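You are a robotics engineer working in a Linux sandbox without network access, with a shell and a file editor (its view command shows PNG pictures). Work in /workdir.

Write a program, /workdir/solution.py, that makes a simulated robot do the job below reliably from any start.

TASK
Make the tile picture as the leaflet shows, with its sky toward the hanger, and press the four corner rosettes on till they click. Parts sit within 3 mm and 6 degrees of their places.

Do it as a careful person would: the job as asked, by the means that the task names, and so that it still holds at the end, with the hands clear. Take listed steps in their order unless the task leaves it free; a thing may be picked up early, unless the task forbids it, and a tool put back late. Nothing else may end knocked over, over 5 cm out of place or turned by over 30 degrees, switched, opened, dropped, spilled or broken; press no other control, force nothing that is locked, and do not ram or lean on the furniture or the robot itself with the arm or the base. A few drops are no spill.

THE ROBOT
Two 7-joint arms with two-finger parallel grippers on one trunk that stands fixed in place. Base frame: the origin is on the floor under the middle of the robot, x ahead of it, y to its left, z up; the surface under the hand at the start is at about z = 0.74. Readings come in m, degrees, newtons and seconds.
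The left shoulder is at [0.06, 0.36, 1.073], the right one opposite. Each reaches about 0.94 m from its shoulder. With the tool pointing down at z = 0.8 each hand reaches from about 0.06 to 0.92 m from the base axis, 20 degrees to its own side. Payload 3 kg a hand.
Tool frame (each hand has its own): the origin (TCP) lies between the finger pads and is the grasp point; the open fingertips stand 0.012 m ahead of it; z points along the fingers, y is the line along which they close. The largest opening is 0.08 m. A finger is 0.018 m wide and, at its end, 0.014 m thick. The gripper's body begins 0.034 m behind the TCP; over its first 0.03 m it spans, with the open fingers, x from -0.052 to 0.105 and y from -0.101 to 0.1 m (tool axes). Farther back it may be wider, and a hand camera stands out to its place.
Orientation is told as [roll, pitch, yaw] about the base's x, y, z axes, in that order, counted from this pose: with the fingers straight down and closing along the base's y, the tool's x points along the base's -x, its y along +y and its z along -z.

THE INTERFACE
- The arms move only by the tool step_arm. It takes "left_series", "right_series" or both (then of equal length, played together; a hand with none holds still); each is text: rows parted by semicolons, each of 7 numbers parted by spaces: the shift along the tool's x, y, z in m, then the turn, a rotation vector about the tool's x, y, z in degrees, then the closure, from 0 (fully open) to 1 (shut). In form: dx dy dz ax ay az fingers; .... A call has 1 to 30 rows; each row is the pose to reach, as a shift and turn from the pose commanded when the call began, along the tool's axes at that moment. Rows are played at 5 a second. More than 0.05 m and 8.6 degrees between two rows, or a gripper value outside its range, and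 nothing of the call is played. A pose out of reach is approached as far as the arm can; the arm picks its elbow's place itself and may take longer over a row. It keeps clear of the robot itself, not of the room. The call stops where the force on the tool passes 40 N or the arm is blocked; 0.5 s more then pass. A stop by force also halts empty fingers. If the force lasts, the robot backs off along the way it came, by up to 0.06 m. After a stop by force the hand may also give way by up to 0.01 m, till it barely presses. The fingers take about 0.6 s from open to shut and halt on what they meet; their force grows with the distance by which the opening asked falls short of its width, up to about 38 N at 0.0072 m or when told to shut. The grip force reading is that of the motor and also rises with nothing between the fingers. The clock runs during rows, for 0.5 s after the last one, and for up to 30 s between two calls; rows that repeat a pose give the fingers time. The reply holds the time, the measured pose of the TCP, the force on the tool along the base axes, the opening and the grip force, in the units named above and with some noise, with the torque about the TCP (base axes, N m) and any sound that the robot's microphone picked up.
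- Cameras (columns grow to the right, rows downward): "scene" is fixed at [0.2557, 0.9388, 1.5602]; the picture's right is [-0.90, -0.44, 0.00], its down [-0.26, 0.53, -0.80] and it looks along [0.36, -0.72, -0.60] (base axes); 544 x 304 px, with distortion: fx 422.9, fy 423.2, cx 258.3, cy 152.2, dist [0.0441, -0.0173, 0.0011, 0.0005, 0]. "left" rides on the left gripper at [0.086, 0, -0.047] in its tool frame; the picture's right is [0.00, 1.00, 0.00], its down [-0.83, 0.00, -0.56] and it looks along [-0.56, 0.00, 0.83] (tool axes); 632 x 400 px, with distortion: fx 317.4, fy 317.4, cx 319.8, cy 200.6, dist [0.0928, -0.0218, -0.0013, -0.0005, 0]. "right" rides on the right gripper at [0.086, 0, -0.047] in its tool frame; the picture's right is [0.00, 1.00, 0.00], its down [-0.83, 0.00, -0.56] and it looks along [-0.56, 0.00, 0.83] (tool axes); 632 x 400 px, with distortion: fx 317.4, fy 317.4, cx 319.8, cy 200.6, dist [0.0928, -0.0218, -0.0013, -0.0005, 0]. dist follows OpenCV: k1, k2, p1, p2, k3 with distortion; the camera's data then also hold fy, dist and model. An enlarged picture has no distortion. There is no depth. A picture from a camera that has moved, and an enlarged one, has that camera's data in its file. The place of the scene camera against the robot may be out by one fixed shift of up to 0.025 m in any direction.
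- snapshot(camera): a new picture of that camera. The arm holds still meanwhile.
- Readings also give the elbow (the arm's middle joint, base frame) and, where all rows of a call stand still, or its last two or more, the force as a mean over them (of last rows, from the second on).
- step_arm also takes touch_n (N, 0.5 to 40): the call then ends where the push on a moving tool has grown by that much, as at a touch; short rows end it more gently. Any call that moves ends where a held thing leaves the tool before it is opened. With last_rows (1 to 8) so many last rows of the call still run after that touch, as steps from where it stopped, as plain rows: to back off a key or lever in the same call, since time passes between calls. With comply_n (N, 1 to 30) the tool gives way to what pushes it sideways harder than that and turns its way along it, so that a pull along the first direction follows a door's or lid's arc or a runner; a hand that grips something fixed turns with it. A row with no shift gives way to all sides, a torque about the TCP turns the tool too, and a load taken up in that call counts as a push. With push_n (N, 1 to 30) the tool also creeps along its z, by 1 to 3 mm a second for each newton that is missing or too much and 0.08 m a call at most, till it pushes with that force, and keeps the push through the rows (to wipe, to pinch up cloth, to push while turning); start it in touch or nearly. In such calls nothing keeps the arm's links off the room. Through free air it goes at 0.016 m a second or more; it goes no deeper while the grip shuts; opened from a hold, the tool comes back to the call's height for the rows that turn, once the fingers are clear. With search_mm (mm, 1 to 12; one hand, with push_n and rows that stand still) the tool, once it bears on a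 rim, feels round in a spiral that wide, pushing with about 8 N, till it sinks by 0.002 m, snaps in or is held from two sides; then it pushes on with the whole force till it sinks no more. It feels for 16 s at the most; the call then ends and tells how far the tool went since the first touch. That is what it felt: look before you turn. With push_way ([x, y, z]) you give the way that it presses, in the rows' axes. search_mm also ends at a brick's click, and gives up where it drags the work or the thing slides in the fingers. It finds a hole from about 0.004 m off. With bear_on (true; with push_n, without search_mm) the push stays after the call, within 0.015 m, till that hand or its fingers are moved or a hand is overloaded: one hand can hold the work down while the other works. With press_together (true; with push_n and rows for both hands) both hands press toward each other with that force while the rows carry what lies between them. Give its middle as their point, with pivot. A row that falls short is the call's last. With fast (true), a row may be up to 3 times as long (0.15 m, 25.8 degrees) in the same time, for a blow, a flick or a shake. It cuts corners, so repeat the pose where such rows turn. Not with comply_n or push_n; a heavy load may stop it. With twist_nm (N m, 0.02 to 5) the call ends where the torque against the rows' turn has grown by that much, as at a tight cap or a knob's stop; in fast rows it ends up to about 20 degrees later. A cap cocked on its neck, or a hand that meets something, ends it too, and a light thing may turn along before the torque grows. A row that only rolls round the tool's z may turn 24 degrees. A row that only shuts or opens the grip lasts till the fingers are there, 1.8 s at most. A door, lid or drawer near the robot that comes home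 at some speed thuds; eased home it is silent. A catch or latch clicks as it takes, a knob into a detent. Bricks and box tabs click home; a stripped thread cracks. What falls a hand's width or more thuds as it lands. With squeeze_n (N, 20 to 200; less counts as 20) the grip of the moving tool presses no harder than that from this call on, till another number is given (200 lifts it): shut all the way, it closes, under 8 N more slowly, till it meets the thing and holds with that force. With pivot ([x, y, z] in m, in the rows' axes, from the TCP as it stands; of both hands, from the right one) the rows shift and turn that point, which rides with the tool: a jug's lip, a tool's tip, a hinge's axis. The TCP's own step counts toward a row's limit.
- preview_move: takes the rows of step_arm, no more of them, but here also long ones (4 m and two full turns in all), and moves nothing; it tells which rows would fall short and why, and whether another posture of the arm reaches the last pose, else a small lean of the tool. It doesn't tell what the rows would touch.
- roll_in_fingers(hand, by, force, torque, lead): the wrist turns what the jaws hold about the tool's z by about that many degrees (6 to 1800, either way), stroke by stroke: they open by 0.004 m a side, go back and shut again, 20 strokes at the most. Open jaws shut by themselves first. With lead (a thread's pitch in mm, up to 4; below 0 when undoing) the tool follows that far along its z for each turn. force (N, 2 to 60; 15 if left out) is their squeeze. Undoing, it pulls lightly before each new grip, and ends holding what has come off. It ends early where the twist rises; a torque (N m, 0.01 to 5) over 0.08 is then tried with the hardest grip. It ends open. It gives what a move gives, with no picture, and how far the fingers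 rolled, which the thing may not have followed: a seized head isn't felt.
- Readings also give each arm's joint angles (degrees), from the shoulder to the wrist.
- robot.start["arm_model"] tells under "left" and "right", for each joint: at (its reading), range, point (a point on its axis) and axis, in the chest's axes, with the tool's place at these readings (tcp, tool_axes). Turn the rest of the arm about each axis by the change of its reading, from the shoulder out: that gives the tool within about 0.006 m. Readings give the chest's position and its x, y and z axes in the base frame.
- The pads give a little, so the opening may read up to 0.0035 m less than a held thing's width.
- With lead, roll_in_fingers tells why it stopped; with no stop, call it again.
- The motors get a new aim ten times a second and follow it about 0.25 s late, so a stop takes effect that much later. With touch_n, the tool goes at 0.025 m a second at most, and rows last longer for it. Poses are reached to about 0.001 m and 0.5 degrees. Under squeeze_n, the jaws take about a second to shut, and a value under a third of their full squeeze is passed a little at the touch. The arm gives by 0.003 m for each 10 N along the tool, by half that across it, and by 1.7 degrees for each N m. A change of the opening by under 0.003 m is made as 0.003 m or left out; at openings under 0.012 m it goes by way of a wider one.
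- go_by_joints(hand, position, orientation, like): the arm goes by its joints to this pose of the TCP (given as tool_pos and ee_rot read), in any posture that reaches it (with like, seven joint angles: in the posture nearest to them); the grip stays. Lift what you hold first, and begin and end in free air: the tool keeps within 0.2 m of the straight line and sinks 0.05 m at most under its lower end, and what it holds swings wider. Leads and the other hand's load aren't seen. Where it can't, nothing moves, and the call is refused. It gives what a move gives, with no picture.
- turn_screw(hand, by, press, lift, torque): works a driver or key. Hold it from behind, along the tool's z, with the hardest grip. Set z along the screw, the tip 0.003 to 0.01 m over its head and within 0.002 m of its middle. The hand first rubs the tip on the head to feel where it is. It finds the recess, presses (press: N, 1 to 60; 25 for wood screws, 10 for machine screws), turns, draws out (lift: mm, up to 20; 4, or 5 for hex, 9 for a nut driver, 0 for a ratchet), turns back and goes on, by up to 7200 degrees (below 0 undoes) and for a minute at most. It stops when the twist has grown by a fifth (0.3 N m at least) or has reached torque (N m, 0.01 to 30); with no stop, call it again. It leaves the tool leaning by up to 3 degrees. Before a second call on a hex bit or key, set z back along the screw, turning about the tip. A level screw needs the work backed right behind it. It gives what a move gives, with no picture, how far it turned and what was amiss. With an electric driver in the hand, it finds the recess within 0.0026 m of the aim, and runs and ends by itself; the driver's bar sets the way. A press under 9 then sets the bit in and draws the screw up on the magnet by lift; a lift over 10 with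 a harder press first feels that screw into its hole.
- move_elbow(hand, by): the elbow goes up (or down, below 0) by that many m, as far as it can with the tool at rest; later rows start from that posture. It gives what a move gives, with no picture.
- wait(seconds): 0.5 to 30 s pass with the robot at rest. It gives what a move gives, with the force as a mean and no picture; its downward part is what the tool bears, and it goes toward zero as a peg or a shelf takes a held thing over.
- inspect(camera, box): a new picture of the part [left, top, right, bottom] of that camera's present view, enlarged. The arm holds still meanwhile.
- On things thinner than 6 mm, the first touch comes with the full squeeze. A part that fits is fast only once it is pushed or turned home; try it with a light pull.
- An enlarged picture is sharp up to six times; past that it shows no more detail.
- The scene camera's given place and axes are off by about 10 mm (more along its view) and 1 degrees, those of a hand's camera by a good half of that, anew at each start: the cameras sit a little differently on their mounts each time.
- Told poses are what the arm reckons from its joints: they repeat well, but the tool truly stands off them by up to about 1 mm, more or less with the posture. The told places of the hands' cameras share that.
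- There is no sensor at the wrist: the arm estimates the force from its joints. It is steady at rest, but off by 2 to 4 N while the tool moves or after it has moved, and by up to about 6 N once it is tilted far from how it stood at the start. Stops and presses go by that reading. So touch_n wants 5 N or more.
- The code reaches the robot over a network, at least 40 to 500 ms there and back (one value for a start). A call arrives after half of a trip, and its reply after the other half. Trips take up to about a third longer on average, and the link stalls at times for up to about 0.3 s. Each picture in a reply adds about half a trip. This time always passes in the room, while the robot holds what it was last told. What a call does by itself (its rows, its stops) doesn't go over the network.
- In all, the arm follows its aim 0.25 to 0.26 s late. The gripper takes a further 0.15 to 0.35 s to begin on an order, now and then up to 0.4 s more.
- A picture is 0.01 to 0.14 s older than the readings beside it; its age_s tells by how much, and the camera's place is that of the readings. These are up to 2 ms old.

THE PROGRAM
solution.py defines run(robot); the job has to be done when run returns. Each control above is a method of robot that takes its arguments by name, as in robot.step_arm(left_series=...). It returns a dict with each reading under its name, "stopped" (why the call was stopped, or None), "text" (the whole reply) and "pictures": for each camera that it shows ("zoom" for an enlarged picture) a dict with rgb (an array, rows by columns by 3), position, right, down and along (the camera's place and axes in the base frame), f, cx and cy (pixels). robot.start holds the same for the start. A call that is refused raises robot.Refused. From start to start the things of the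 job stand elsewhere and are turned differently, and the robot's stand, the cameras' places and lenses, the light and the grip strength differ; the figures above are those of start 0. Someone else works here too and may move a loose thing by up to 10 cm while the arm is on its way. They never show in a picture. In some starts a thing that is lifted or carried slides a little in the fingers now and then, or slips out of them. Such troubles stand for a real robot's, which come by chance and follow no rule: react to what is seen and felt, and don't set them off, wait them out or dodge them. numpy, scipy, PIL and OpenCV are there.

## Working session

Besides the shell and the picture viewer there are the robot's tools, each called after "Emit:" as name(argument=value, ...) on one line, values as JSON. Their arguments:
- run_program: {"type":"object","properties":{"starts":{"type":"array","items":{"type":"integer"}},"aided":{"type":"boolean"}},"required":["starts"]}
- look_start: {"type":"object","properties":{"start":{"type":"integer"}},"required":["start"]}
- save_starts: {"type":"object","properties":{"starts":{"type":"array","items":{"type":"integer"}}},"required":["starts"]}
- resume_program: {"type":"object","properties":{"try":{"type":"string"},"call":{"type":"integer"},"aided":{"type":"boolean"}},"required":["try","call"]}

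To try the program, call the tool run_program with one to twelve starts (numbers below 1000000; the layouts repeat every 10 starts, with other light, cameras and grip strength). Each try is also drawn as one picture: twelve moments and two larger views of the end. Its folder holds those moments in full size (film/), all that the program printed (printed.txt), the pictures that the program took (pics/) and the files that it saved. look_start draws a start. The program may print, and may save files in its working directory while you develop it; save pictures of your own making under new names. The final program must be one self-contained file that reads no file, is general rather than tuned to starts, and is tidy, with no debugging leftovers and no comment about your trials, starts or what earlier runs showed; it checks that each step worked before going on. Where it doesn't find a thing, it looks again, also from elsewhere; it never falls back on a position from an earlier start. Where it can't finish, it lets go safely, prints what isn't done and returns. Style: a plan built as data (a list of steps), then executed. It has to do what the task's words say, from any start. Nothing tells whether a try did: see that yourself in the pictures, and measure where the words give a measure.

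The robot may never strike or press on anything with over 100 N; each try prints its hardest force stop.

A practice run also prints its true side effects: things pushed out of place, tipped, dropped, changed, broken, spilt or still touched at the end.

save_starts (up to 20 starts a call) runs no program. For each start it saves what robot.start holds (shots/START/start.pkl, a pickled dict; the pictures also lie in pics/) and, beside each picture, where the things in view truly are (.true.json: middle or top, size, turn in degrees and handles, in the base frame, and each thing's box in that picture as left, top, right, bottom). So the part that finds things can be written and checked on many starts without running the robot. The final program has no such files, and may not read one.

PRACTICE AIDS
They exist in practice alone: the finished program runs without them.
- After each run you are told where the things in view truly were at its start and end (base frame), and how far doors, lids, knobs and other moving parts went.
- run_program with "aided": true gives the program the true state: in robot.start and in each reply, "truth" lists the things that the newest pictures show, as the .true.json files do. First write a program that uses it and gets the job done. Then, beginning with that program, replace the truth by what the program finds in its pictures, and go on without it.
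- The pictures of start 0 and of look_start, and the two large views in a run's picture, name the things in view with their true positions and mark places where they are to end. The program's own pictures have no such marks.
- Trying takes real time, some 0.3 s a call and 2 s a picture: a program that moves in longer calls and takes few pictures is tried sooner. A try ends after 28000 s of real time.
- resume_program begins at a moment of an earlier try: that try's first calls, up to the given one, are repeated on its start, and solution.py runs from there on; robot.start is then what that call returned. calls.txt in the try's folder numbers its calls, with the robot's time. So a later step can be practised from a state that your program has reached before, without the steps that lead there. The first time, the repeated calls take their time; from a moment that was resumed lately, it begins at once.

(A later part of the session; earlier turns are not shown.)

```bash
cd /workdir/dev; cat src/60_plan.py
```

```text
# ---------------------------------------------------------------- the plan

# place: in the board's frame. The part goes down at the offset enter, clear of its neighbours. At
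# the height slide_at it moves to the offset end, which pushes it against them, and goes on down.
# play: the least and the most that it may then be off its place. clicks: it is a push fit.
Step = namedtuple("Step", "name shape place enter end slide_at play clicks")
PICTURE = (("sun", "palm", "cloud"), ("boat", "trunk", "hut"))    # the leaflet's rows, hanger up


def build_plan():
    plan = []
    for row, names in enumerate(PICTURE):
        for column, name in enumerate(names):
            place = frame((2 * column + 1) * TILE - RECESS[0], RECESS[1] - (2 * row + 1) * TILE, FLOOR)
            plan.append(Step(f"{name} tile", TILES[name], place,
                             enter=((2, 5, 4)[column], (-2, -5)[row]),
                             end=((2, -1, -1)[column], (-2, 1)[row]), slide_at=4.5,
                             play=((-1.1, (-4, -2.5)[row]), ((4, 4, 3)[column], 1.1)), clicks=False))
    for name, shape, x, y in (("top", LONG_RAIL, 0, 1), ("bottom", LONG_RAIL, 0, -1),
                              ("left", SHORT_RAIL, -1, 0), ("right", SHORT_RAIL, 1, 0)):
        place = frame(x * RAIL_LINE[0], y * RAIL_LINE[1], RIM, yaw=np.degrees(np.arctan2(-x, y)))
        plan.append(Step(f"{name} rail", shape, place, enter=(2 * x, 2 * y), end=(0.3 * x, 0.3 * y),
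                         slide_at=10.5, play=((-2, -2), (2, 2)), clicks=False))
    for name, x, y in (("top left", -1, 1), ("top right", 1, 1),
                       ("bottom left", -1, -1), ("bottom right", 1, -1)):
        place = frame(x * RAIL_LINE[0], y * RAIL_LINE[1], RIM)
        plan.append(Step(f"{name} rosette", ROSETTE, place, enter=(2.5 * x, 2.5 * y),
                         end=(-0.7 * x, -0.7 * y), slide_at=12.5, play=((-2, -2), (2, 2)), clicks=True))
    return plan


def off_place(board, step, part):
    """How far the part is from the step's place, as a shift along the board's axes and a turn."""
    on_board = inv(board.pose) @ part.pose
    turn = wrap(heading(on_board) - heading(step.place), step.shape.symmetry)
    return on_board[:3, 3] - step.place[:3, 3], turn, tilt(on_board)


def in_place(board, step, part):
    shift, turn, lean = off_place(board, step, part)
    low, high = step.play
    return (part.shape is step.shape and (low <= shift[:2]).all() and (shift[:2] <= high).all()
            and abs(shift[2]) <= 2 and abs(turn) <= 5 and lean <= 3)


# ---------------------------------------------------------------- grasps

# pose: of the tool in the thing's frame.
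Grasp = namedtuple("Grasp", "pose width cost")
# Two faces of a part: the point between them and the way across. rises: how far over that point
# the pads may hold, the best first.
Grip = namedtuple("Grip", "middle across width rises cost")
PAD = FINGERTIP - 5     # from the TCP to where the pads hold
LEANS = (*range(-48, -24, 3), *range(-24, 24, 6), *range(24, 49, 3))


def grasp_at(x, y, tip, yaw):
    """The upright tool over (x, y) with its fingertips at the height tip."""
    return tool_pose(x, y, tip + FINGERTIP, yaw)


def seating_grasps(shape):
    """The grasps that leave the fingers room at the part's place."""
    if shape is ROSETTE:
        yaws, middle, width, slides, tips = range(0, 360, 30), 0, 2 * HEAD, (0,), (FOOT_HEIGHT + 1.6,)
    elif is_tile(shape):
        yaws, middle, width, tips = range(0, 360, 90), 0, 2 * TILE, (3.5, 5.0)
        slides = (0, -13, 13)
    else:
        yaws, middle, width, tips = (0, 180), -LIP / 2, 2 * RAIL + LIP, (9.8,)
        slides = (0, -12, 12, -25, 25)
    grasps = []
    for yaw, slide, tip in itertools.product(yaws, slides, tips):
        x, y, _ = apply(frame(y=middle, yaw=yaw), (slide, 0, 0))
        end_out_of_sight = shape is LONG_RAIL and slide > 0
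        cost = 0.4 * abs(slide) + 2 * (tip - tips[0]) + 6 * end_out_of_sight
        grasps.append(Grasp(grasp_at(x, y, tip, yaw), width, cost))
    return grasps


def grips(part):
    x, y, z = np.eye(3)
    if part.shape is ROSETTE:
        level = np.degrees(np.arctan2(part.pose[2, 0], -part.pose[2, 1]))
        return [Grip(z * KNOB_TOP / 2, z, KNOB_TOP, (0, 3), 10)] + [
            Grip(z * (FOOT_HEIGHT + HEAD_TOP) / 2, frame(yaw=yaw)[:3, 0], 2 * HEAD, (0, 2.5), cost)
            for yaw, cost in [(level, 0), *zip(range(0, 180, 15), itertools.cycle((0, 6)))]]
    if is_tile(part.shape):
        return [Grip(slide * along + z * TILE_HEIGHT / 2, across, 2 * TILE, (3.5, 5, 7), 0.4 * abs(slide))
                for along, across in ((x, y), (y, x)) for slide in (0, -13, 13)]
    end = part.shape.corners[:, 0].max() - 12
    return [grip for slide in (0, -12, 12, -25, 25, -end, end) for grip in (
        Grip((slide, -LIP / 2, 12.5), y, 2 * RAIL + LIP, (0, 4, 6.5), 0.4 * abs(slide)),
        Grip((slide, 0, RAIL_HEIGHT / 2), z, RAIL_HEIGHT, (0, 4), 0.4 * abs(slide)))]


def loose_grasps(part):
    """The grasps for a part as it lies, any way up, with the hand leaning any way."""
    grasps, own = [], footprints([part])
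    for grip, side in itertools.product(grips(part), (-1, 1)):
        across = side * part.pose[:3, :3] @ grip.across
        roll, yaw = np.degrees([np.arcsin(np.clip(across[2], -1, 1)), np.arctan2(-across[0], across[1])])
        between = frame(*apply(part.pose, grip.middle), roll, 0, yaw)
        for rise, lean in itertools.product(grip.rises, LEANS) if abs(roll) < 26 else ():
            tool = between @ tool_pose(0, 0, rise, 0, lean) @ frame(z=-PAD)
            if lift_needed(apply(tool, HAND_BODY), own, -np.inf, 4) < -3:
                cost = grip.cost + 0.6 * (abs(lean) + abs(roll)) + 2 * (rise - grip.rises[0])
                grasps.append(Grasp(inv(part.pose) @ tool, grip.width, cost))
    return grasps


def board_grasps(world):
    """The board is led by two neighbouring pegs, or by a rail that sits on it."""
    grasps, (x, y) = [], RAIL_LINE
    pairs = [((x, -DOWEL[1]), (x, DOWEL[1])), ((x, DOWEL[1]), (x, y)), ((DOWEL[0], y), (x, y))]
    for pair, sign, flip in itertools.product(pairs, grid((-1, 1), (-1, 1)), (-90, 90)):
        a, b = np.array(pair) * sign
        middle = (a + b) / 2 + 2 * sign * (a == b)
        yaw = np.degrees(np.arctan2(*(b - a)[::-1])) + flip
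        grasps.append(Grasp(grasp_at(*middle, RIM + 2, yaw), norm(b - a) + 2 * PEG_RADIUS, 0))
    for rail in world.seated.values():
        if is_rail(rail.shape):
            on_board = inv(world.board.pose) @ rail.pose
            grasps += [g._replace(pose=on_board @ g.pose) for g in seating_grasps(rail.shape)]
    return grasps


def strain(hand, pose):
    return 0.15 * max(0.0, hand.reach(pose) - 660) + 0.02 * abs(hand.wrist_turn(pose))


def pick_opening(world, grasp, pose, obstacles):
    """The widest opening with which the hand gets down to this pose, or None."""
    for room, margin in ((18, 3.0), (10, 2.0), (6, 0.8)):
        opening = min(grasp.width + room, FULL_OPENING)
        if world.lift(apply(pose, hand_points(grasp.width + 2, opening)), obstacles, margin) < -1:
            return opening
    return None


Pick = namedtuple("Pick", "cost hand grasp opening")


def possible_picks(world, hands, thing, grasps):
    """Every way to take the thing, the easiest first."""
    obstacles, picks = world.obstacles(thing), []
    for grasp, hand in itertools.product(grasps, hands):
        pose = thing.pose @ grasp.pose
        if hand.can_reach(pose, PICK_REACH):
            opening = pick_opening(world, grasp, pose, obstacles)
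            if opening:
                tight = max(0.0, 14 - (opening - grasp.width))
                failures = sum(close_to(pose, tool, 10, 20) for _, tool in world.failed)
                cost = grasp.cost + strain(hand, pose) + tight + 25 * failures
                picks.append(Pick(cost, hand, grasp, opening))
    return sorted(picks, key=lambda pick: pick.cost)


def beside(world, tool, offset):
    """The pose shifted along the board's x and y."""
    return frame(*(world.board.pose[:3, :2] @ offset)) @ tool


def fall_height(world, step, tool, width, obstacles):
    """How far over its place a part has to be let go, for the fingers to have room."""
    fingers = hand_points(width, width + RELEASE_ROOM)
    at_entry, at_end = (world.lift(apply(beside(world, tool, offset), fingers), obstacles, 1.2) + 0.8
                        for offset in (step.enter, step.end))
    return max(0.0, at_end, at_entry if at_entry > step.slide_at else 0.0)


def best_seating(world, hand, step, hold, width, obstacles, limit=WORK_REACH):
    """The cost and the part's turn for seating a part that is held so, or None."""
    options = []
    for yaw in range(0, 360, step.shape.symmetry):
        tool = world.board.pose @ step.place @ frame(yaw=yaw) @ inv(hold)
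        if hand.can_reach(tool, limit) and tilt(tool @ DOWN) < 12:
            fall = fall_height(world, step, tool, width, obstacles)
            if fall <= (7.5 if is_tile(step.shape) else 1.0):
                inward = (world.board.pose[:2, 3] - tool[:2, 3]) @ tool[:2, 0]
                options.append((3 * fall + strain(hand, tool) - 0.03 * inward, frame(yaw=yaw)))
    return min(options, key=lambda option: option[0], default=None)


def seating_costs(world, hands, step, part):
    """For the hands and grasps that can seat the part well, the cost of doing so."""
    obstacles, costs = world.obstacles(part), {}
    for (i, grasp), hand in itertools.product(enumerate(seating_grasps(step.shape)), hands):
        seating = best_seating(world, hand, step, inv(grasp.pose), grasp.width, obstacles)
        if seating:
            costs[hand, i] = seating[0] + grasp.cost
    least = min(costs.values(), default=0)
    return {key: cost for key, cost in costs.items() if cost < least + 14}


def direct_pick(world, part, costs):
    """The best pick from which the same hand can seat the part, or None."""
    if tilt(part.pose) > 20:
        return None
    grasps = seating_grasps(part.shape)
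    picks = [pick for (hand, i), cost in costs.items()
             for pick in possible_picks(world, [hand], part, [grasps[i]._replace(cost=cost)])]
    return min(picks, key=lambda pick: pick.cost, default=None)


# ---------------------------------------------------------------- detours

# A way to set a part down: the rest that it comes to, and its pose over the origin when it is let go.
Way = namedtuple("Way", "cost rest pose")


def ways_down(shape, hold, width):
    """The ways to set down a part that is held so, as near to upright as can be; the best first."""
    ways = []
    for rest in shape.rests:
        up = hold[:3, :3] @ rest_turn(rest)[2, :3]
        level = np.degrees(np.arctan2(up[0], -up[2]))
        for lean in {level - np.clip(level, -early, early) for early in np.linspace(0, rest.catch, 4)}:
            off = np.degrees(np.arccos(min(1.0, np.hypot(up[0], up[2]) * np.cos(np.radians(lean - level)))))
            if abs(lean) <= MOST_LEAN and off <= rest.catch + 2:
                turn = tool_pose(0, 0, 0, 0, lean) @ hold
                pose = shape.resting(frame(yaw=-heading(turn)) @ turn)
                fall = max(0.0, 1 - apply(pose @ inv(hold), hand_points(width, width + 10))[:, 2].min())
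                if fall <= 0.3 * rest.catch:
                    ways.append(Way(2 * off + 3 * fall + 0.3 * abs(lean), rest, raised(pose, fall)))
    fewest = min((way.rest.moves for way in ways), default=0)
    return sorted((way for way in ways if way.rest.moves == fewest), key=lambda way: way.cost)


@cache
def righting_grasps(shape, rest):
    """The grasps by which a part that lies so can be brought nearer to upright."""
    return [grasp for grasp in loose_grasps(Thing(shape, shape.resting(rest_turn(rest))))
            if any(way.rest.moves < rest.moves for way in ways_down(shape, inv(grasp.pose), grasp.width))]


def free_spots(world, part, keep_clear=()):
    """Poses on the table with room round the part, nearest to it first."""
    half = abs(part.shape.corners[:, :2]).max(axis=0)
    plan = grid(span(-half[0], half[0], 12), span(-half[1], half[1], 12), [0])
    places = grid(span(440, 800, 15), span(-560, 560, 15))
    obstacles = world.obstacles(part) + list(keep_clear)
    spots = []
    for yaw in range(0, part.shape.symmetry, 30):
        points = places[:, None] + apply(frame(yaw=yaw), plan)[:, :2]
        room = -outside(points, world.table_sides).max(axis=1) - 10
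        for middle, radius, sides, _ in obstacles:
            near = norm(places - middle, axis=1) < radius + part.shape.radius + 40
            room[near] = np.minimum(room[near], outside(points[near], sides).min(axis=1))
        cost = (0.1 * norm(places - part.pose[:2, 3], axis=1) + 2 * np.maximum(32 - room, 0)
                + 0.05 * abs(wrap(yaw - heading(part.pose), part.shape.symmetry)))
        spots += [(c, x, y, yaw) for c, (x, y) in zip(cost[room > 12], places[room > 12])]
    return [(x, y, yaw) for _, x, y, yaw in sorted(spots)]


class Detour:
    """Takes a part to another spot on the table, and leaves it upright or nearer to that.

    Given the costs of seating it, the spot is one from which it can go straight to its place.
    """

    def __init__(self, world, hands, part, costs=None, keep_clear=()):
        self.world, self.hands, self.part, self.costs = world, hands, part, costs
        self.spots = free_spots(world, part, keep_clear)

    def serves(self, rest, pose):
        """Whether the part, lying so, can be taken with ease for its next move."""
        world, part, before = self.world, self.part, self.part.pose
        if rest.moves and outside(pose[:2, 3], world.table_sides) > -80:
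            return False
        if not rest.moves and not self.costs:
            return True
        part.pose = pose
        picks = (possible_picks(world, self.hands, part, righting_grasps(part.shape, rest)) if rest.moves
                 else [direct_pick(world, part, self.costs)])
        part.pose = before
        return any(pick and pick.opening > pick.grasp.width + 9 for pick in picks)

    def spot(self, hand, hold, width, way):
        """The part's pose at the nearest spot that serves and where the hand can set it down so."""
        world, shape = self.world, self.part.shape
        obstacles, points = world.obstacles(self.part), hand_points(width, width + 10)
        lying = shape.resting(Thing(shape, way.pose).levelled(way.rest).pose)
        takers = {taker for taker, _ in self.costs} if self.costs and not way.rest.moves else {hand}
        for x, y, yaw in self.spots:
            near = {h for h in self.hands if np.hypot(*((x, y) - h.shoulder[:2])) < 770}
            for turn in range(0, 360, shape.symmetry) if hand in near and takers & near else ():
                spot = frame(x, y, world.table, yaw=yaw + turn)
                tool = spot @ way.pose @ inv(hold)
                if (hand.can_reach(tool, WORK_REACH) and world.lift(apply(tool, points), obstacles, 5) < 0
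                        and self.serves(way.rest, spot @ lying)):
                    return spot @ way.pose
        return None

    def goal(self, hand):
        """Where to let go of the part as the hand now holds it."""
        for way in ways_down(self.part.shape, hand.hold, hand.width):
            pose = self.spot(hand, hand.hold, hand.width, way)
            if pose is not None:
                return pose
        raise Trouble(f"there is no room to set the {self.part.shape.name} down")

    def pick(self):
        """The best pick from which there is a way down, or None."""
        options = [(pick, way) for pick in possible_picks(self.world, self.hands, self.part, loose_grasps(self.part))
                   for way in ways_down(self.part.shape, inv(pick.grasp.pose), pick.grasp.width)[:1]]
        options.sort(key=lambda option: (option[1].rest.moves, option[0].cost + option[1].cost))
        for _, alike in itertools.groupby(options, key=lambda option: option[1].rest.moves):
            for pick, way in itertools.islice(alike, 30):
                if self.spot(pick.hand, inv(pick.grasp.pose), pick.grasp.width, way) is not None:
                    return pick
        return None


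# ---------------------------------------------------------------- pushing and drawing

PUSHED_HOME = np.array([1.0, -0.8])     # off a tile's place: the middle of its play in the recess

Push = namedtuple("Push", "cost hand opening start end result")


def possible_push(world, hands, step, tile):
    """The best way for the fingers' sides to push a tile that lies near its place toward it, or None."""
    home = beside(world, world.board.pose @ step.place, PUSHED_HOME)
    shift, turn, lean = off_place(world.board, step, tile)
    miss = shift[:2] - PUSHED_HOME
    if tile.shape is not step.shape or not is_tile(tile.shape) or norm(miss) > 30 or abs(turn) > 25 or lean > 6:
        return None
    obstacles, pushes = world.obstacles(tile), []
    for yaw in range(0, 360, 90):
        side = home @ frame(yaw=yaw)
        out, aside, _ = apply(inv(side), tile.pose[:3, 3])
        corner = apply(inv(side), tile.points())[:, 0].max()
        if corner < TILE + 1.2 or out < -1:
            continue
        result = side @ frame(y=aside, yaw=-yaw)
        for hand, opening, slide, tip, flip in itertools.product(
                hands, (0, 14, 20), (0, -5, 5, -9, 9), (3.5, 6.0), (0, 180)):
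            start, end = (side @ grasp_at(x + FINGER_WIDTH / 2, aside + slide, tip, flip)
                          for x in (corner + 3.5, TILE))
            points = hand_points(opening, opening)
            if hand.can_reach(start, PICK_REACH) and all(
                    world.lift(apply(tool, points), obstacles, 1.2) < -0.8 for tool in (start, end)):
                cost = abs(slide) + tip + 0.1 * opening + strain(hand, start) - 10 * corner
                pushes.append(Push(cost, hand, opening, start, end, result))
    return min(pushes, key=lambda push: push.cost, default=None)


def board_in_reach(hands, pose, steps, limit):
    """Whether some hand can work on the place of each step with the board at this pose."""
    places = apply(pose, [step.place[:3, 3] for step in steps])
    shoulders = np.array([hand.shoulder for hand in hands])
    aside = norm(places[:, None, :2] - shoulders[:, :2], axis=2).min(axis=1) - WRIST_ASIDE
    below = shoulders[0, 2] - places[:, 2] - WRIST_BACK - 15
    return np.hypot(aside, below).max() <= limit


def board_ground(pose):
    return apply(pose, BOARD.corners)


def board_move(world, hands, steps):
    """The cheapest way to draw the board into reach: pick, goal, swept ground, parts in the way."""
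    start, options = world.board.pose, []
    for dx, dy, yaw in grid(span(-200, 0, 10), span(-140, 140, 14), span(-45, 45, 15)):
        goal = frame(dx, dy) @ start @ frame(yaw=yaw)
        if (board_in_reach(hands, goal, steps, WORK_REACH - 14)
                and outside(board_ground(goal), world.table_sides).max() < -25):
            options.append((np.hypot(dx, dy) + 0.8 * abs(yaw), goal))
    moves = []
    for cost, goal in sorted(options, key=lambda option: option[0])[:300]:
        halfway = start @ from_twist(to_twist(inv(start) @ goal) / 2)
        ground = np.vstack([board_ground(pose) for pose in (start, halfway, goal)])
        sides = ConvexHull(ground[:, :2]).equations
        at_goal = ConvexHull(np.vstack([board_ground(halfway), board_ground(goal)])[:, :2]).equations
        in_way = [t for t in world.loose if world.on_table(t)
                  and outside(apply(t.pose, t.shape.edges[:, :3]), at_goal).min() < 14]
        moves.append((cost + 70 * len(in_way), goal, sides, in_way))
    for _, goal, sides, in_way in sorted(moves, key=lambda move: move[0]):
        for pick in possible_picks(world, hands, world.board, board_grasps(world)):
            obstacles = world.obstacles(*world.assembly, *in_way)
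            tools = pick.hand.path(start @ pick.grasp.pose, goal @ pick.grasp.pose, 10)
            points = hand_points(pick.grasp.width, pick.opening)
            if (pick.hand.can_reach(tools[-1], WORK_REACH)
                    and all(world.lift(apply(tool, points), obstacles, 3) < 0 for tool in tools)):
                return pick, goal, (goal[:2, 3], 400.0, sides, world.table + RIM), in_way
    raise Trouble("there is no way to draw the board into reach")
```

```bash
cd /workdir/dev; cat src/70_job.py
```

```text
# ---------------------------------------------------------------- the job

CLEARANCE = 12.0     # over everything under the hand's way
OVERVIEWS = ((700, 150), (680, 420))    # x, and y toward the hand's own side
MORE_VIEWS = ((560, 250), (780, 280), (600, 0))
ATTEMPTS_A_STEP = 14
CLICK_FORCE = 30.0
AIMS = [0.65 * k ** 0.5 * np.array([np.cos(2.4 * k), np.sin(2.4 * k)]) for k in range(9)]  # a spiral


class Job:
    def __init__(self, robot, plan):
        self.robot, self.plan = robot, plan
        self.hands = [Hand(robot, "right"), Hand(robot, "left")]
        self.world = World()
        self.clicked, self.tries = set(), Counter()
        self.aims = {step.name: itertools.cycle(AIMS) for step in plan}
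        self.calibrated = self.up_to_date = False

    @property
    def steps_left(self):
        return [step for step in self.plan if step.name not in self.world.seated
                or step.clicks and step.name not in self.clicked]

    @property
    def holder(self):
        return next((hand for hand in self.hands if hand.held), None)

    # ------------------------------------------------------------ getting about

    def go(self, hand, pose):
        """Take the hand to a pose over the top of everything, with the other hand out of the way."""
        for other in self.hands:
            if other is not hand and distance(other.pose, other.rest) > 30:
                self.travel(other, other.rest)
        self.travel(hand, pose)

    def travel(self, hand, pose):
        stopped = hand.play(self.route(hand, pose))
        if stopped == "out of reach" and distance(hand.pose, pose) > 3:
            hand.move(raised(hand.aim, max(0.0, self.world.table + 180 - hand.pose[2, 3])))
            hand.unwind()
            stopped = hand.play(self.route(hand, pose))
        if stopped and norm(hand.pose[:3, 3] - pose[:3, 3]) > 3:
            raise Trouble(f"the {hand.side} hand did not get through: {stopped}")

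    def route(self, hand, pose):
        points = hand_points(0, max(hand.gap, FULL_OPENING * (1 - hand.closure)))
        if hand.held:
            points = np.vstack([points, apply(hand.hold, hand.held.shape.edges[::2, :3])])
        obstacles = self.world.obstacles(hand.held)
        start, end = hand.aim, pose
        if not close_to(start, end, 12, 9):
            lifts = [(self.world.lift(apply(at, points), obstacles, 10) + CLEARANCE, at[2, 3])
                     for at in [start] + hand.path(start, end, 18)]
            if max(lift for lift, _ in lifts) > 0:
                level = max(lift + z for lift, z in lifts)
                start, end = (raised(p, max(0.0, level - p[2, 3])) for p in (start, end))
        poses = []
        for a, b in ((hand.aim, start), (start, end), (end, pose)):
            if not np.allclose(a, b, atol=1e-3):
                poses += hand.path(a, b)
        return poses + [pose]

    def look_at(self, hand, point, away, lean=18.0, yaw=None):
        """A view of the point, with the wrist turned as little from yaw as reach allows."""
        yaw = heading(hand.aim @ DOWN) if yaw is None else yaw
        obstacles = self.world.obstacles(hand.held)
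        for turn, more in itertools.product((0, -20, 20, -45, 45, -90, 90, 135, -135, 180), (0, -15, 15)):
            pose = hand.looking_at(point, yaw + turn, lean + more, away)
            if (hand.can_reach(pose, PICK_REACH)
                    and self.world.lift(apply(pose, hand_points(0, 80)), obstacles, 10) < -15):
                self.go(hand, pose)
                return hand.look()
        raise Trouble(f"the {hand.side} hand cannot look there")

    def overview(self, hand, x, y):
        if not hand.held:
            hand.closure = 0.0
        return self.look_at(hand, np.array([x, hand.sign * y, self.world.table]), 390, 18, 0)

    # ------------------------------------------------------------ finding things

    def missing_shapes(self):
        missing = [step.shape for step in self.plan]
        for thing in [*self.world.seated.values(), *self.world.loose]:
            missing.remove(thing.shape)
        return missing

    def get_bearings(self):
        """Find the kit, and use it to measure how each camera sits on its hand."""
        world = self.world = World()
        views = {hand: [self.overview(hand, x, y) for x, y in OVERVIEWS] for hand in self.hands}
        overviews = [view for hand in self.hands for view in views[hand]]
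        world.map_table(overviews)
        world.find_board(overviews, UNCALIBRATED)
        world.find_missing(overviews, self.missing_shapes(), UNCALIBRATED)
        targets = [t for t in world.things if t.shape is not ROSETTE]
        if not targets:
            raise Trouble("none of the kit was seen")
        heights = []
        for hand in self.hands[::-1]:
            near = min(targets, key=lambda t: distance(t.pose, frame(640, hand.sign * 150)))
            facing = hand.bearing(near.pose)
            views[hand] += [
                self.look_at(hand, near.pose[:3, 3], away, lean, facing - hand.sign * turn)
                for turn, lean, away in ((180, 24, 230), (90, -8, 240), (0, 28, 220), (-85, -8, 240))]
            heights.append(calibrate(hand, views[hand], world.things, world.table))
            world.table = np.mean(heights)
        self.calibrated = True
        world.map_table([view for hand in self.hands for view in views[hand]])
        self.up_to_date = self.take_stock(overviews)

    def take_stock(self, views):
        """Check what is known against the views, and look for the rest. True if all is found."""
        world = self.world
        carried = [hand.held for hand in self.hands]
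        for thing in [t for t in world.loose if world.on_table(t) and t not in carried]:
            whole = [v for v in views if v.visible(thing.points(), thing, []).mean() > 0.3
                     and v.inside(v.project(thing.points())).all()]
            if whole and not world.confirm([thing], whole):
                world.loose.remove(thing)
        if not (world.board and world.confirm(world.assembly, views) or world.find_board(views, LYING)):
            return False
        for hint in sorted(world.lost, key=lambda part: -part.shape.radius):
            self.search(hint.shape, views, hint)
            world.lost.remove(hint)
        return not world.find_missing(views, self.missing_shapes(), LYING)

    def nearest_hand(self, point):
        return min(self.hands, key=lambda hand: norm(hand.shoulder - point) + 100 * bool(hand.held))

    def look_round(self, point):
        """Close views of the point from all sides that a hand gets to."""
        hand = self.nearest_hand(point)
        facing = hand.bearing(frame(*point))
        return [self.look_at(hand, point, 230, 5, facing - hand.sign * turn) for turn in (-90, 0, 90, 180)]

    def search(self, shape, views, hint=None):
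        """Find a part that may have fallen, by close looks at the likeliest places."""
        world, seen, found = self.world, [], []
        leads = world.guess_fallen(shape, views)
        if hint:
            leads = [(fit - 0.001 * distance(part.pose, hint.pose), part) for fit, part in leads] + [(0.6, hint)]
        while len(seen) < 4:
            fresh = [part for _, part in best_first(found + leads, 0)
                     if all(norm((part.middle - point)[:2]) > 35 for point in seen)]
            if not fresh:
                break
            seen.append(np.r_[fresh[0].middle[:2], min(fresh[0].middle[2], world.table + shape.radius)])
            close = self.look_round(seen[-1])
            guesses = [(fit, part) for fit, part in world.guess_fallen(shape, close)
                       if norm((part.middle - seen[-1])[:2]) < 55]
            found = best_first(found + (world.fit_fallen(guesses, close) if guesses else []), 1.2)
            if found and found[0][0] > 1.5 and norm((found[0][1].middle - seen[-1])[:2]) <= 35:
                break
        if found:
            world.loose.append(found[0][1])

    def survey(self):
        """Look over the table, from more and more places, until everything is accounted for."""
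        world, views = self.world, []
        for part in world.strays:
            if not (self.holder and part is self.holder.held):
                world.mislay(part)
        places = [(hand, x, y) for spots in (OVERVIEWS, MORE_VIEWS)
                  for hand in sorted(self.hands, key=lambda h: -distance(h.pose, h.rest))
                  for x, y in spots]
        for count, place in enumerate(places, 1):
            views.append(self.overview(*place))
            if count >= 2 * len(OVERVIEWS) and self.take_stock(views):
                break
        if not world.board:
            raise Trouble("the board was not found")
        for shape in sorted(set(self.missing_shapes()), key=lambda s: (-s.radius, s.name)):
            self.search(shape, views)
        uncovered = [step for step in self.plan if step.name in world.seated and not step.clicks
                     and world.lift(world.seated[step.name].points(), footprints(world.strays), 0) <= 0]
        if uncovered:
            self.review(uncovered)
        self.up_to_date = True

    def look_at_board(self, hand, turn=0.0):
        """A view of the whole board, with the board fitted to it."""
        world = self.world
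        yaw = heading(hand.aim @ DOWN) + turn
        view = self.look_at(hand, apply(world.board.pose, (0, 0, RIM)), 215, 12, yaw)
        if not world.confirm(world.assembly, [view], 8):
            raise Trouble("the board is not where it was")
        return view

    # ------------------------------------------------------------ taking and setting down

    def approach(self, thing, choose):
        """Go over a thing and look at it, until the pick that choose() gives is settled."""
        world, seen_by = self.world, None
        for _ in range(5):
            pick = choose()
            if pick is None:
                return None
            hand, over = pick.hand, backed(thing.pose @ pick.grasp.pose, 55)
            hand.closure = 1 - pick.opening / FULL_OPENING
            if seen_by is hand and close_to(hand.pose, over, 12, 17):
                return pick
            self.go(hand, over)
            if not world.on_table(thing):
                return pick
            if not world.confirm(world.assembly if thing is world.board else [thing], [hand.look()]):
                world.mislay(thing)
                raise Trouble(f"the {thing.shape.name} is not where it was")
            seen_by = hand
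        raise Trouble(f"the {thing.shape.name} does not look the same twice")

    def take(self, thing, choose):
        """Take a thing by the pick that choose() gives. Returns the hand, or None if there is no pick."""
        pick = self.approach(thing, choose)
        if pick is None:
            return None
        hand, tool = pick.hand, thing.pose @ pick.grasp.pose
        hand.move(backed(tool, thing.points()[:, 2].max() + 5 - apply(tool, (0, 0, FINGERTIP))[2]))
        blocked = hand.move(tool, 3, touch_n=10) and hand.pose[2, 3] > tool[2, 3] + 1.5
        if not blocked:
            hand.set_opening(0)
        if blocked or abs(hand.gap - pick.grasp.width + PAD_GIVE) > 2.5:
            self.world.failed.append((thing.pose, tool))
            self.world.mislay(thing)
            hand.set_opening(pick.opening)
            hand.move(backed(tool, 55))
            raise Trouble(f"the fingers did not get hold of the {thing.shape.name}")
        seen, planned = inv(hand.pose) @ thing.pose, inv(pick.grasp.pose)
        hand.hold = frame(seen[0, 3] - planned[0, 3], 0, seen[2, 3] - planned[2, 3]) @ planned
        hand.held, hand.width = thing, hand.gap
        return hand

    def measure_hold(self, hand, view):
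        """See how the part sits in the fingers: as it was taken, or slid and turned between them."""
        part = hand.held
        view.riders = view.riders[:1]
        carrier, best = Thing(part.shape, part.pose), (0.0, None)
        roll = 4 if part.shape is ROSETTE else 0.6
        for ranges, pitch in ((spread(3, 1.5, 3, 0, 0, 0), 0.1), (spread(4, 0, 4, 0, 7, 0), 3),
                              (spread(12, 0, 9, 0, 18, 0), 4)):
            carrier.pose = part.pose
            search_edges([carrier], [view], [], ranges, hand.hold)
            support, _ = fit_edges([carrier], [view], [], spread(4, 0.6, 1.5, 0.3, pitch, roll), hand.hold)
            if support > best[0] + 0.1:
                best = support, carrier.pose
        if best[0] > 0.45:
            hand.hold = inv(hand.pose) @ best[1]
        part.pose = hand.pose @ hand.hold
        view.riders.append(Thing(part.shape, part.pose))
        return best[0] > 0.45

    def set_down(self, hand, detour=None):
        """Set the held part down on the table; unless it surely lies upright, it is to be looked for."""
        world, part = self.world, hand.held
        detour = detour or Detour(world, self.hands, part)
        for _ in range(3):
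            hold, goal = hand.hold, detour.goal(hand)
            self.go(hand, raised(goal, 25) @ inv(hold))
            measured = self.measure_hold(hand, hand.look())
            if close_to(hold, hand.hold, 5, 4):
                break
        tool = goal @ inv(hand.hold)
        hand.move(raised(tool, 20))
        hand.move(raised(tool, -0.8), 2, touch_n=8)
        landed = hand.pose[2, 3] < tool[2, 3] + 4
        hand.release(hand.width + 10)
        hand.move(raised(hand.aim, 45))
        if not (measured and landed and tilt(goal) < 5):
            world.mislay(part)
            raise Trouble(f"the {part.shape.name} is set down, and has to be looked at")
        part.pose = world.flat(part.pose)

    def move_part(self, part, costs=None, keep_clear=()):
        """Take a part on a detour. False if there is no way to take it."""
        detour = Detour(self.world, self.hands, part, costs, keep_clear)
        hand = self.take(part, detour.pick)
        if hand:
            self.set_down(hand, detour)
        return bool(hand)

    def bring_board_near(self):
        """Draw the board to where the hands reach all its places, clearing its way first."""
        world = self.world
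        for _ in range(8):
            if board_in_reach(self.hands, world.board.pose, self.steps_left, WORK_REACH - 5):
                return
            pick, goal, ground, in_way = board_move(world, self.hands, self.steps_left)
            if in_way:
                if not any(self.move_part(part, keep_clear=[ground]) for part in in_way):
                    raise Trouble("the board's way cannot be cleared")
                continue
            self.take(world.board, lambda: pick)
            hand, tool = pick.hand, goal @ inv(pick.hand.hold)
            hand.held = None
            hand.move(raised(tool, hand.aim[2, 3] - tool[2, 3]), 8)
            shift_group(world.assembly, world.flat(hand.pose @ hand.hold))
            hand.release(pick.opening)
            hand.move(raised(hand.aim, 45))
            self.look_at_board(hand)
        raise Trouble("the board does not come into reach")

    # ------------------------------------------------------------ seating

    def make_room(self, part):
        """Move a loose neighbour away from a part that the fingers cannot get at."""
        world = self.world
        ground = footprints([part])
        for other in sorted(world.loose, key=lambda t: distance(t.pose, part.pose)):
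            near = world.lift(apply(other.pose, other.shape.edges[:, :3]), ground, 40) > 3
            if other is not part and near and self.move_part(other):
                return
        raise Trouble(f"there is no way to take the {part.shape.name}")

    def fetch(self, step):
        """Get a part for the step into a hand that can seat it."""
        world = self.world
        for _ in range(4):
            parts = [t for t in world.loose if t.shape is step.shape]
            parts = [t for t in parts if not world.on_table(t)] or parts
            if not parts:
                raise Trouble(f"no {step.shape.name} was found")
            costs = seating_costs(world, self.hands, step, parts[0])
            if not costs:
                raise Trouble(f"no hand has room to seat the {step.name}")
            picks = {part: direct_pick(world, part, costs) for part in parts}
            part = min(parts, key=lambda t: picks[t].cost if picks[t]
                       else 1000 + distance(t.pose, world.board.pose))
            if picks[part] is None:
                self.move_part(part, costs) or self.make_room(part)
            elif self.take(part, lambda: direct_pick(world, part, costs)):
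                return self.holder
        raise Trouble(f"the {step.name} could not be taken")

    def hover(self, hand, step):
        """Measure the held part and the board from over its place. Gives the tool's pose there."""
        world, part = self.world, hand.held
        for attempt in range(4):
            seating = best_seating(world, hand, step, hand.hold, hand.width + PAD_GIVE,
                                   world.obstacles(part), PICK_REACH)
            if seating is None:
                return None
            tool = world.board.pose @ step.place @ seating[1] @ inv(hand.hold)
            if attempt and close_to(hand.pose, raised(tool, 27), 5, 4):
                return tool
            self.go(hand, raised(tool, 27))
            view = hand.look()
            if not self.measure_hold(hand, view):
                return None
            if not world.confirm(world.assembly, [view]):
                raise Trouble("the board is not where it was")
        return None

    def seat(self, hand, step):
        """Put the held part in its place and let go. False if it does not go in as it is held."""
        world, part = self.world, hand.held
        for _ in range(4):
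            tool, clicks = self.hover(hand, step), hand.clicks
            if tool is None:
                return False
            if self.lower(hand, step, beside(world, tool, next(self.aims[step.name]))):
                break
            hand.move(raised(hand.aim, tool[2, 3] + 27 - hand.aim[2, 3]))
        else:
            return False
        if step.clicks:
            hand.push_down(CLICK_FORCE, 14)
            if hand.clicks > clicks:
                self.clicked.add(step.name)
        hand.release(hand.width + PAD_GIVE + RELEASE_ROOM)
        part.pose = tool @ hand.hold
        world.seat(step.name, part)
        hand.move(raised(hand.aim, 30), 15)
        return True

    def lower(self, hand, step, tool):
        """Take the held part down to where it can be let go or pressed on. False if it is blocked."""
        world = self.world
        fall = fall_height(world, step, tool, hand.width + PAD_GIVE, world.obstacles(hand.held))
        entry, end = beside(world, tool, step.enter), beside(world, tool, step.end)
        slide_at = max(step.slide_at, fall)

        def down_to(height):
            return hand.pose[2, 3] < tool[2, 3] + height + 2

        hand.move(raised(entry, 14 if is_tile(step.shape) else 22))
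        hand.move(raised(entry, slide_at), 2, touch_n=9)
        if not down_to(slide_at):
            return False
        hand.move(raised(end, slide_at), 2)
        if not is_tile(step.shape):
            hand.push_down(8, 9)
            return down_to(2 if step.clicks else 0.5)
        if not fall:
            hand.move(raised(end, -0.3), 2, touch_n=9)
        return fall > 0 or down_to(-0.3)

    def press_again(self, step):
        """Press a rosette with the tips of the shut fingers. One that stays silent is home already."""
        knob = self.world.board.pose @ step.place
        options = [(hand, knob @ grasp_at(0, 0, KNOB_TOP, yaw))
                   for hand in self.hands for yaw in range(0, 360, 45)]
        hand, tool = min(options, key=lambda o: strain(*o) + 1000 * (not o[0].can_reach(o[1], FULL_REACH)))
        hand.closure, clicks = 1.0, hand.clicks
        self.go(hand, raised(tool, 14))
        hand.move(raised(tool, -12), 1, touch_n=CLICK_FORCE + 4)
        hand.move(raised(tool, 30))
        self.tries[step.name] += 1
        if hand.clicks > clicks or self.tries[step.name] >= 3:
            self.clicked.add(step.name)

    def push_home(self, step, tile):
        """Push a tile that lies near its place into it. False if there is no way to."""
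        world, hand = self.world, None
        for _ in range(2 if self.tries[step.name] < 3 else 0):
            push = possible_push(world, self.hands, step, tile)
            if push:
                hand = push.hand
                hand.closure = 1 - push.opening / FULL_OPENING
                self.go(hand, raised(push.start, 22))
                if not hand.move(push.start, 3, touch_n=10):
                    hand.move(push.end, 2, touch_n=9)
                    hand.move(push.start, 4)
                hand.move(raised(hand.aim, 35))
                tile.pose = push.result
        if hand:
            self.tries[step.name] += 1
            world.seat(step.name, tile)
        return bool(hand)

    def sits(self, step, view):
        """Fit a seated part to the view; True if it is in its place."""
        world, part = self.world, self.world.seated[step.name]
        start = part.pose
        search_edges([part], [view], world.things, spread(5, 5, 0, 0, 0, 5))
        support, _ = fit_edges([part], [view], world.things, spread(4, 4, 1, 1, 1, 6))
        if support < 0.45 or not in_place(world.board, step, part):
            part.pose = start
            return False
        on_board = inv(world.board.pose) @ part.pose
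        part.pose = world.board.pose @ frame(*on_board[:2, 3], step.place[2, 3], yaw=heading(on_board))
        return True

    def review(self, steps):
        """Look whether these steps' parts are in place; those that are not have to be looked for."""
        world = self.world
        hand = min(self.hands, key=lambda h: distance(h.pose, world.board.pose))
        if hand.held or distance(hand.pose, world.board.pose) > 150:
            hand = self.nearest_hand(world.board.pose[:3, 3])
        for turn in (0, 90, 90):
            view = self.look_at_board(hand, turn)
            steps = [step for step in steps if not self.sits(step, view)]
            if not steps:
                return
        world.lost += [world.seated.pop(step.name) for step in steps if step.name not in self.clicked]
        raise Trouble(f"the {steps[0].name} does not sit right")

    # ------------------------------------------------------------ all of it

    def deal_with_strays(self, step):
        """Leave or push a fallen part in the step's place, or clear the strays away. True if seated."""
        world = self.world
        for part in sorted(world.strays, key=lambda t: -t.middle[2]):
            if step.name not in world.seated:
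                if in_place(world.board, step, part):
                    world.seat(step.name, part)
                    return True
                if self.push_home(step, part):
                    return True
            if part.shape is not step.shape or len(world.strays) > 1:
                self.move_part(part)
        return False

    def advance(self, step):
        world = self.world
        if self.holder and self.holder.held.shape is not step.shape:
            self.set_down(self.holder)
        if self.holder or not self.deal_with_strays(step):
            if not self.holder:
                self.bring_board_near()
            if step.name in world.seated:
                self.press_again(step)
            elif not self.seat(self.holder or self.fetch(step), step):
                self.set_down(self.holder)
                raise Trouble(f"the {step.name} has to be taken anew")
        tiles = [s for s in self.plan if is_tile(s.shape) and s.name in world.seated]
        self.review(tiles if is_tile(step.shape) else [step])

    def attempt(self, action, *arguments):
        try:
            action(*arguments)
        except (Trouble, self.robot.Refused) as trouble:
            print(f"Setback: {trouble}.")
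            self.up_to_date = False

    def execute(self):
        attempts = Counter()
        while self.steps_left and attempts[self.steps_left[0].name] < ATTEMPTS_A_STEP:
            attempts[self.steps_left[0].name] += 1
            if not self.calibrated:
                self.attempt(self.get_bearings)
            if self.calibrated and not self.up_to_date:
                self.attempt(self.survey)
            if self.up_to_date:
                self.attempt(self.advance, self.steps_left[0])
        for hand in self.hands:
            if hand.held:
                self.attempt(self.set_down, hand)
            self.attempt(self.travel, hand, hand.rest)
        left = ", ".join(step.name for step in self.steps_left)
        print(f"Not done: {left}." if left else "The picture is made and its rosettes are pressed on.")


def run(robot):
    Job(robot, build_plan()).execute()
```

```bash
cd /workdir/dev; cat tail.py; cat dig.py; cat look.py; cat rs.py; cat ed.py; cat t_fall.py; ls /workdir /workdir/tries 2>/dev/null | head -80
```

```text
# ======== DEV ONLY ========
import pickle as _pk, time as _tm, traceback as _tb, sys as _sys
_log=open('log.txt','w'); _S={'n':0}
def L(*a): _log.write(' '.join(str(x) for x in a)+'\n'); _log.flush()
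def _t(T): t=to_twist(T); return np.r_[t[:3],np.degrees(t[3:])].round(2).tolist()
def _p(T): return np.r_[T[:3,3],Rotation.from_matrix(T[:3,:3]).as_euler('xyz',degrees=True)].round(1).tolist()
_TR={}
def _truth(r):
    tr=r.get('truth') or []
    if isinstance(tr,dict): tr=tr.get('things',[])
    for t in tr:
        if 'centre' not in t: continue
        c=np.array(t['centre'])*1000; old=_TR.setdefault(t['name'],[])
        if not any(norm(c-o)<2.5 for o in old):
            if _S['n']>32: L('  TRUTH',{k:v for k,v in t.items() if k not in('box','size')})
            old.append(c)
class _R:
    def __init__(s,r): s.r=r; s.start=r.start; s.Refused=r.Refused
    def __getattr__(s,n):
        f=getattr(s.r,n)
        def g(**k):
            _S['n']+=1; r=f(**k)
            if n=='step_arm':
                h='left' if 'left_series' in k else 'right'
                ex=[l for l in r['text'].split('\n') if not l.startswith(('t:','left_','right_','chest','left joints','right joints'))]
                L('   #%d'%_S['n'],r['t'],h[0],k[h+'_series'].count(';')+1,{a:b for a,b in k.items() if 'series' not in a} or '',[round(v*1000,1) for v in r[h+'_tool_pos']],r[h+'_ee_rot'],'F',r[h+'_wrist_force'],'gap',round(r[h+'_finger_gap']*1000,1),'J',[int(x) for x in r[h+'_joint angles']],ex or '')
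            elif n!='snapshot': L('   #%d'%_S['n'],n,k,r['text'][:60],[r[x+'_joint angles'] for x in ('left','right')])
            else:
                j=_S['job']; L('   #%d'%_S['n'],n,k); _truth(r)
                _pk.dump(dict(truth=r.get('truth'),note=_S.get('note'),sides=j.world.table_sides,leaflet=[(t.pose,t.shape.solids) for t in j.world.leaflet],clicked=j.clicked,start={**s.start,'truth':0,'pictures':{k:{a:b for a,b in p.items() if a!='rgb'} for k,p in s.start['pictures'].items()}},table=j.world.table,board=j.world.board and j.world.board.pose,seated={a:(t.shape.name,t.pose) for a,t in j.world.seated.items()},loose=[(t.shape.name,t.pose) for t in j.world.loose],
                    hands={h.side:dict(err=h.mount_error,mount=h.told_mount,gap=h.gap,held=h.held and h.held.shape.name,hold=h.hold,width=h.width) for h in j.hands}),open('s%03d.pkl'%_S['n'],'wb'))
            return r
        return g
def _wrap(c,n,post=None,pre=None):
    f=getattr(c,n)
    def g(*a,**k):
        t0=_tm.process_time()
        if pre: L('>',n,pre(*a,**k))
        try: r=f(*a,**k)
        except Trouble as e:
            if not getattr(e,'seen',0): L('!! TROUBLE',n,e); e.seen=1
            raise
        if post: L('<',n,post(r,*a,**k),'%.1fs'%(_tm.process_time()-t0))
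        return r
    setattr(c,n,g)
_settle=settle
def settle(*a,**k): _S['last']=r=_settle(*a,**k); return r
def _stock(r,j,*a): return r,round(float(j.world.table),2),[(h.side,_t(h.mount_error)) for h in j.hands],'missing',[s.name for s in j.missing_shapes()],[(t.shape.name,_p(t.pose)) for t in j.world.things+j.world.leaflet]
_wrap(Job,'take_stock',_stock)
def _conf(r,w,g,*a,**k): return g[0].shape.name,bool(r),np.round(_S['last'],2).tolist(),_p(g[0].pose)
_cf=World.confirm
def _cf2(w,g,v,*a,**k):
    r=_cf(w,g,v,*a,**k)
    if not r or not _S.get('stock') or g[0].shape is BOARD: L('< confirm',*_conf(r,w,g))
    return r
World.confirm=_cf2
_ts=Job.take_stock
def _ts2(j,v):
    _S['stock']=1
    try: return _ts(j,v)
    finally: _S['stock']=0
Job.take_stock=_ts2
_wrap(Job,'measure_hold',lambda r,j,h,v:(bool(r),_t(h.hold@inv(_S['hold0'])),round(float(edge_support([h.held],[_nor(v)],[])[0]),2)))
def _nor(v):
    import copy; w=copy.copy(v); w.riders=v.riders[:1]; return w
def _took(r,j,t,c):
    for h in j.hands:
        if h.held: _S['hold0']=h.hold; _S['fresh']=1; return t.shape.name,h.side,_p(inv(h.hold)@DOWN),h.width,'tool',_p(h.pose@DOWN)
    return r
_wrap(Job,'take',_took,lambda j,t,c:t.shape.name)
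def _sit(r,j,s,v):
    p=j.world.seated[s.name]; a,b,c=off_place(j.world.board,s,p)
    return s.name,bool(r),round(float(edge_support([p],[v],j.world.things)[0]),2),a.round(2).tolist(),round(float(b),1),round(float(c),1)
_wrap(Job,'sits',_sit)
_wrap(Job,'advance',None,lambda j,s:'======== '+s.name)
_wrap(Job,'move_part',None,lambda j,p,*a,**k:(p.shape.name,_p(p.pose)))
_wrap(Job,'set_down',None,lambda j,h,*a:h.side)
_wrap(Detour,'goal',lambda r,d,h:(_p(r),'tilt %.0f'%tilt(r),'tool',_p(r@inv(h.hold)@DOWN)))
_wrap(Job,'search',lambda r,j,s,*a:[(_p(t.pose),'tilt %.0f'%tilt(t.pose)) for t in j.world.loose[-1:] if t.shape is s],lambda j,s,v,h=None:(s.name,h and _p(h.pose)))
_wrap(World,'fit_fallen',lambda r,*a:[(round(float(m),2),t.middle.round().tolist(),round(float(tilt(t.pose)))) for m,t in r[:4]])
_wrap(Job,'look_round',None,lambda j,p:p.round().tolist())
_wrap(Job,'push_home',lambda r,j,s,t:r,lambda j,s,t:(s.name,[np.round(x,1).tolist() for x in off_place(j.world.board,s,t)]))
_wrap(Job,'press_again',None,lambda j,s:s.name)
import os as _os
_START=int(_os.getcwd().split('start')[-1]) if 'start' in _os.getcwd() else -1
_wrap(Job,'seat',None,lambda j,h,s:h.side)
def _drop(h,poses,k):
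    """dev: open the fingers at row k while moving"""
    if k>16: h.play(poses[:k-12]); poses=poses[k-12:]; k=12
    part=poses[:k+3]; part+= [part[-1]]*(k+3-len(part))
    rows=[np.r_[t[:3]/1000,np.degrees(t[3:]),1.0 if i<k-1 else 1-(h.width+14)/80] for i,t in enumerate(to_twist(inv(h.aim)@p) for p in part)]
    h.read(h.robot.step_arm(**{h.side+'_series':';'.join(' '.join('%.5f'%v for v in r) for r in rows)})); h.aim=h.pose
    L('DROP',h.held.shape.name,'row',k,'of',len(poses),_p(h.pose)); h.gap=0.0; h.closure=1-(h.width+14)/80
_RNG=np.random.default_rng(_START%100000); _S['p']=0.0; _S['drops']=0
_play=Hand.play
def _play2(h,poses,**o):
    if h.held and not o and _S.get('fresh') and len(poses)>5:
        _S['fresh']=0; sh=h.held.shape; p=_S['p'](sh) if callable(_S['p']) else _S['p']
        if _RNG.random()<p and _S['drops']<_S.get('most',4):
            n=len(poses); k=int(_RNG.integers(3,n+1)) if _RNG.random()<_S.get('early',0.5) else int(_RNG.integers(max(3,n-6),n+1))
            _S['drops']+=1; _drop(h,poses,k); h.check_grip()
    return _play(h,poses,**o)
Hand.play=_play2
_init=Job.__init__
def _i(s,*a): _init(s,*a); _S['job']=s
Job.__init__=_i
_run=run
def run(robot):
    t0=_tm.time()
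    try: _run(_R(robot))
    except Exception: L(_tb.format_exc()); print(_tb.format_exc()[-600:])
    print('real %.0f s, cpu %.0f s'%(_tm.time()-t0,_tm.process_time()),'left:',[s.name for s in _S['job'].steps_left])
import sys,re,glob
r,s=sys.argv[1].split('_'); L=open(glob.glob(f'/workdir/runs/{int(r):03d}_start{s}')[0]+'/log.txt').read().split('\n')
lo,hi=(int(sys.argv[2]),int(sys.argv[3])) if len(sys.argv)>3 else (0,9999); full=len(sys.argv)>4; n=0; on=False
for l in L:
    m=re.match(r'\s+#(\d+)',l)
    if m: n=int(m.group(1))
    if not lo<=n<=hi: continue
    l=l.replace('np.float64','').replace('.0,',',').replace('.0]',']').replace(', ',' ').replace("'",'')
    if m:
        if full: print(re.sub(r' J \[.*?\]','',l)[:150].strip())
        continue
    if l.startswith(('DROP','!!')): on=True
    if l.startswith('< sits') and 'True' in l: on=False
    if (on or full) and l.startswith(('DROP','!!','< search','< fit_fallen','< take (','< goal','< measure','< push_home True','> push_home','< sits')) or full and l.startswith('< confirm'): print(n,re.sub(r' [\d.]+s$','',l)[:170])
# look.py RUN:N[:x,y,z[:r]] ...  crops around a point (default: last loose part in the next state), with the model drawn
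from show import *
ims=[]
for a in sys.argv[1:]:
    run,n,*rest=a.split(':'); raw=n.endswith('r'); n=int(n.rstrip('r')); v,w,held,tool,h=state(run,n)
    nx=[m for m in snaps(run) if m>n]; things=w.things+([held] if held else [])
    if rest and rest[0]: c=np.array(eval(rest[0]),float)
    elif held: c=held.middle
    else:
        for m in nx:
            w2=state(run,m); new=[t for t in w2[1].loose if not any(close_to(t.pose,o.pose,5,5) for o in w.things)]
            if new: things=things+new[-1:]; c=new[-1].middle; break
    r=int(rest[1]) if len(rest)>1 else 200
    im=draw(v,[] if raw else things); u=v.project(c)*2
    im=cv2.resize(cv2.getRectSubPix(im,(2*r,2*r),tuple(u.tolist())),(360,360)); cv2.putText(im,f'{run}:{n}',(2,16),0,0.55,(0,255,255)); ims.append(im)
k=min(4,len(ims)); ims+=[ims[0]*0]*(-len(ims)%k)
cv2.imwrite('m.png',np.vstack([np.hstack(ims[i:i+k]) for i in range(0,len(ims),k)]))
from show import *
def scene(run,ns):
    vs=[state(run,n)[0] for n in ns]; w=state(run,ns[0])[1]; s=pickle.load(open(f"{rundir(run)}/s{ns[0]:03d}.pkl",'rb')); w.table_sides=s['sides']
    for p,so in s['leaflet']:
        sh=Shape('leaflet',0); [sh.solid(x) for x in so]; w.leaflet=[Thing(sh,p)]
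    return vs,w
def D(t): return t.middle.round().tolist(),Rotation.from_matrix(t.pose[:3,:3]).as_euler('xyz',degrees=True).round().tolist()
def sub(f,a,b):
    f=next(x for x in __import__('glob').glob('/workdir/dev/src/*') if f in x)
    s=open(f).read(); assert s.count(a)==1,(f,a[:60],s.count(a)); open(f,'w').write(s.replace(a,b))
def cut(f,a,b,new):
    f=next(x for x in __import__('glob').glob('/workdir/dev/src/*') if f in x)
    s=open(f).read(); assert s.count(a)==1,(f,a,s.count(a)); i=s.index(a); j=s.index(b,i) if b else len(s); open(f,'w').write(s[:i]+new+s[j:])
from drops import *
ims=[]; D=drops(RUNS); only=eval(sys.argv[2]) if len(sys.argv)>2 else None
for run in eval(sys.argv[1]):
    run=RUNS[run]; extra=[]
    for i,o in enumerate(D):
        if o['run']!=run or not o['t']: continue
        vs=[state(run,n)[0] for n in o['ns']]; w=state(run,o['ns'][0])[1]; s=pickle.load(open(f"{rundir(run)}/s{o['ns'][0]:03d}.pkl",'rb')); w.table_sides=s['sides']
        now=tl(s); tb=[t for t in now if t['name']=='backing board']
        if tb and distance(true_thing(tb[0]).pose,w.board.pose)>5: w.board=true_thing(tb[0]); w.confirm([w.board],vs)
        w.loose+=extra
        t=o['t']; c=np.array(t['centre'])*1000; t0=time.time(); sh=BYNAME[o['name']]
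        g=[x for x in w.guess_fallen(sh,vs)]; lead=norm(g[0][1].middle-c) if g else 999; g=[x for x in g if norm(x[1].middle-c)<55]
        R=w.fit_fallen(g,vs) if g else []; ok=bool(R); p=R[0][1] if ok else None
        if ok: mid=apply(p.pose,(sh.corners.min(0)+sh.corners.max(0))/2)
        bad=not ok or norm(mid-c)>3.5 or abs(tilt(p.pose)-t['tilt'])>6
        if ok and norm(mid-c)<8: extra.append(p)
        print(i,'BAD' if bad else 'ok ',o['name'],'true',t['tilt'],round(t['foot_top_z'][0]*1000-740),'views',sum(v.inside(v.project(c),15) for v in vs),'lead %d'%lead,*((f'err {norm(mid-c):.1f} tilt {tilt(p.pose):.0f} merit {R[0][0]:.2f}','next',[(round(float(m-R[0][0]),2),round(tilt(q.pose))) for m,q in R[1:] if abs(tilt(q.pose)-tilt(p.pose))>6][:2]) if ok else ()),f'{time.time()-t0:.0f}s',flush=True)
        if bad:
            for v in vs[:2]:
                im=draw(v,[p] if ok else [],w.things); u=v.project(c)*2; r=220 if 'long' in o['name'] else 150 if 'short' in o['name'] else 110
                im=cv2.resize(cv2.getRectSubPix(im,(2*r,2*r),tuple(u.tolist())),(260,260)); cv2.putText(im,str(i),(2,14),0,0.5,(0,255,255)); ims.append(im)
pickle.dump(ims,open(f'bad{sys.argv[1][1]}.pkl','wb')); print('done')
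/workdir:
__pycache__
dev
pics
runs
shots
solution.py
start0
```

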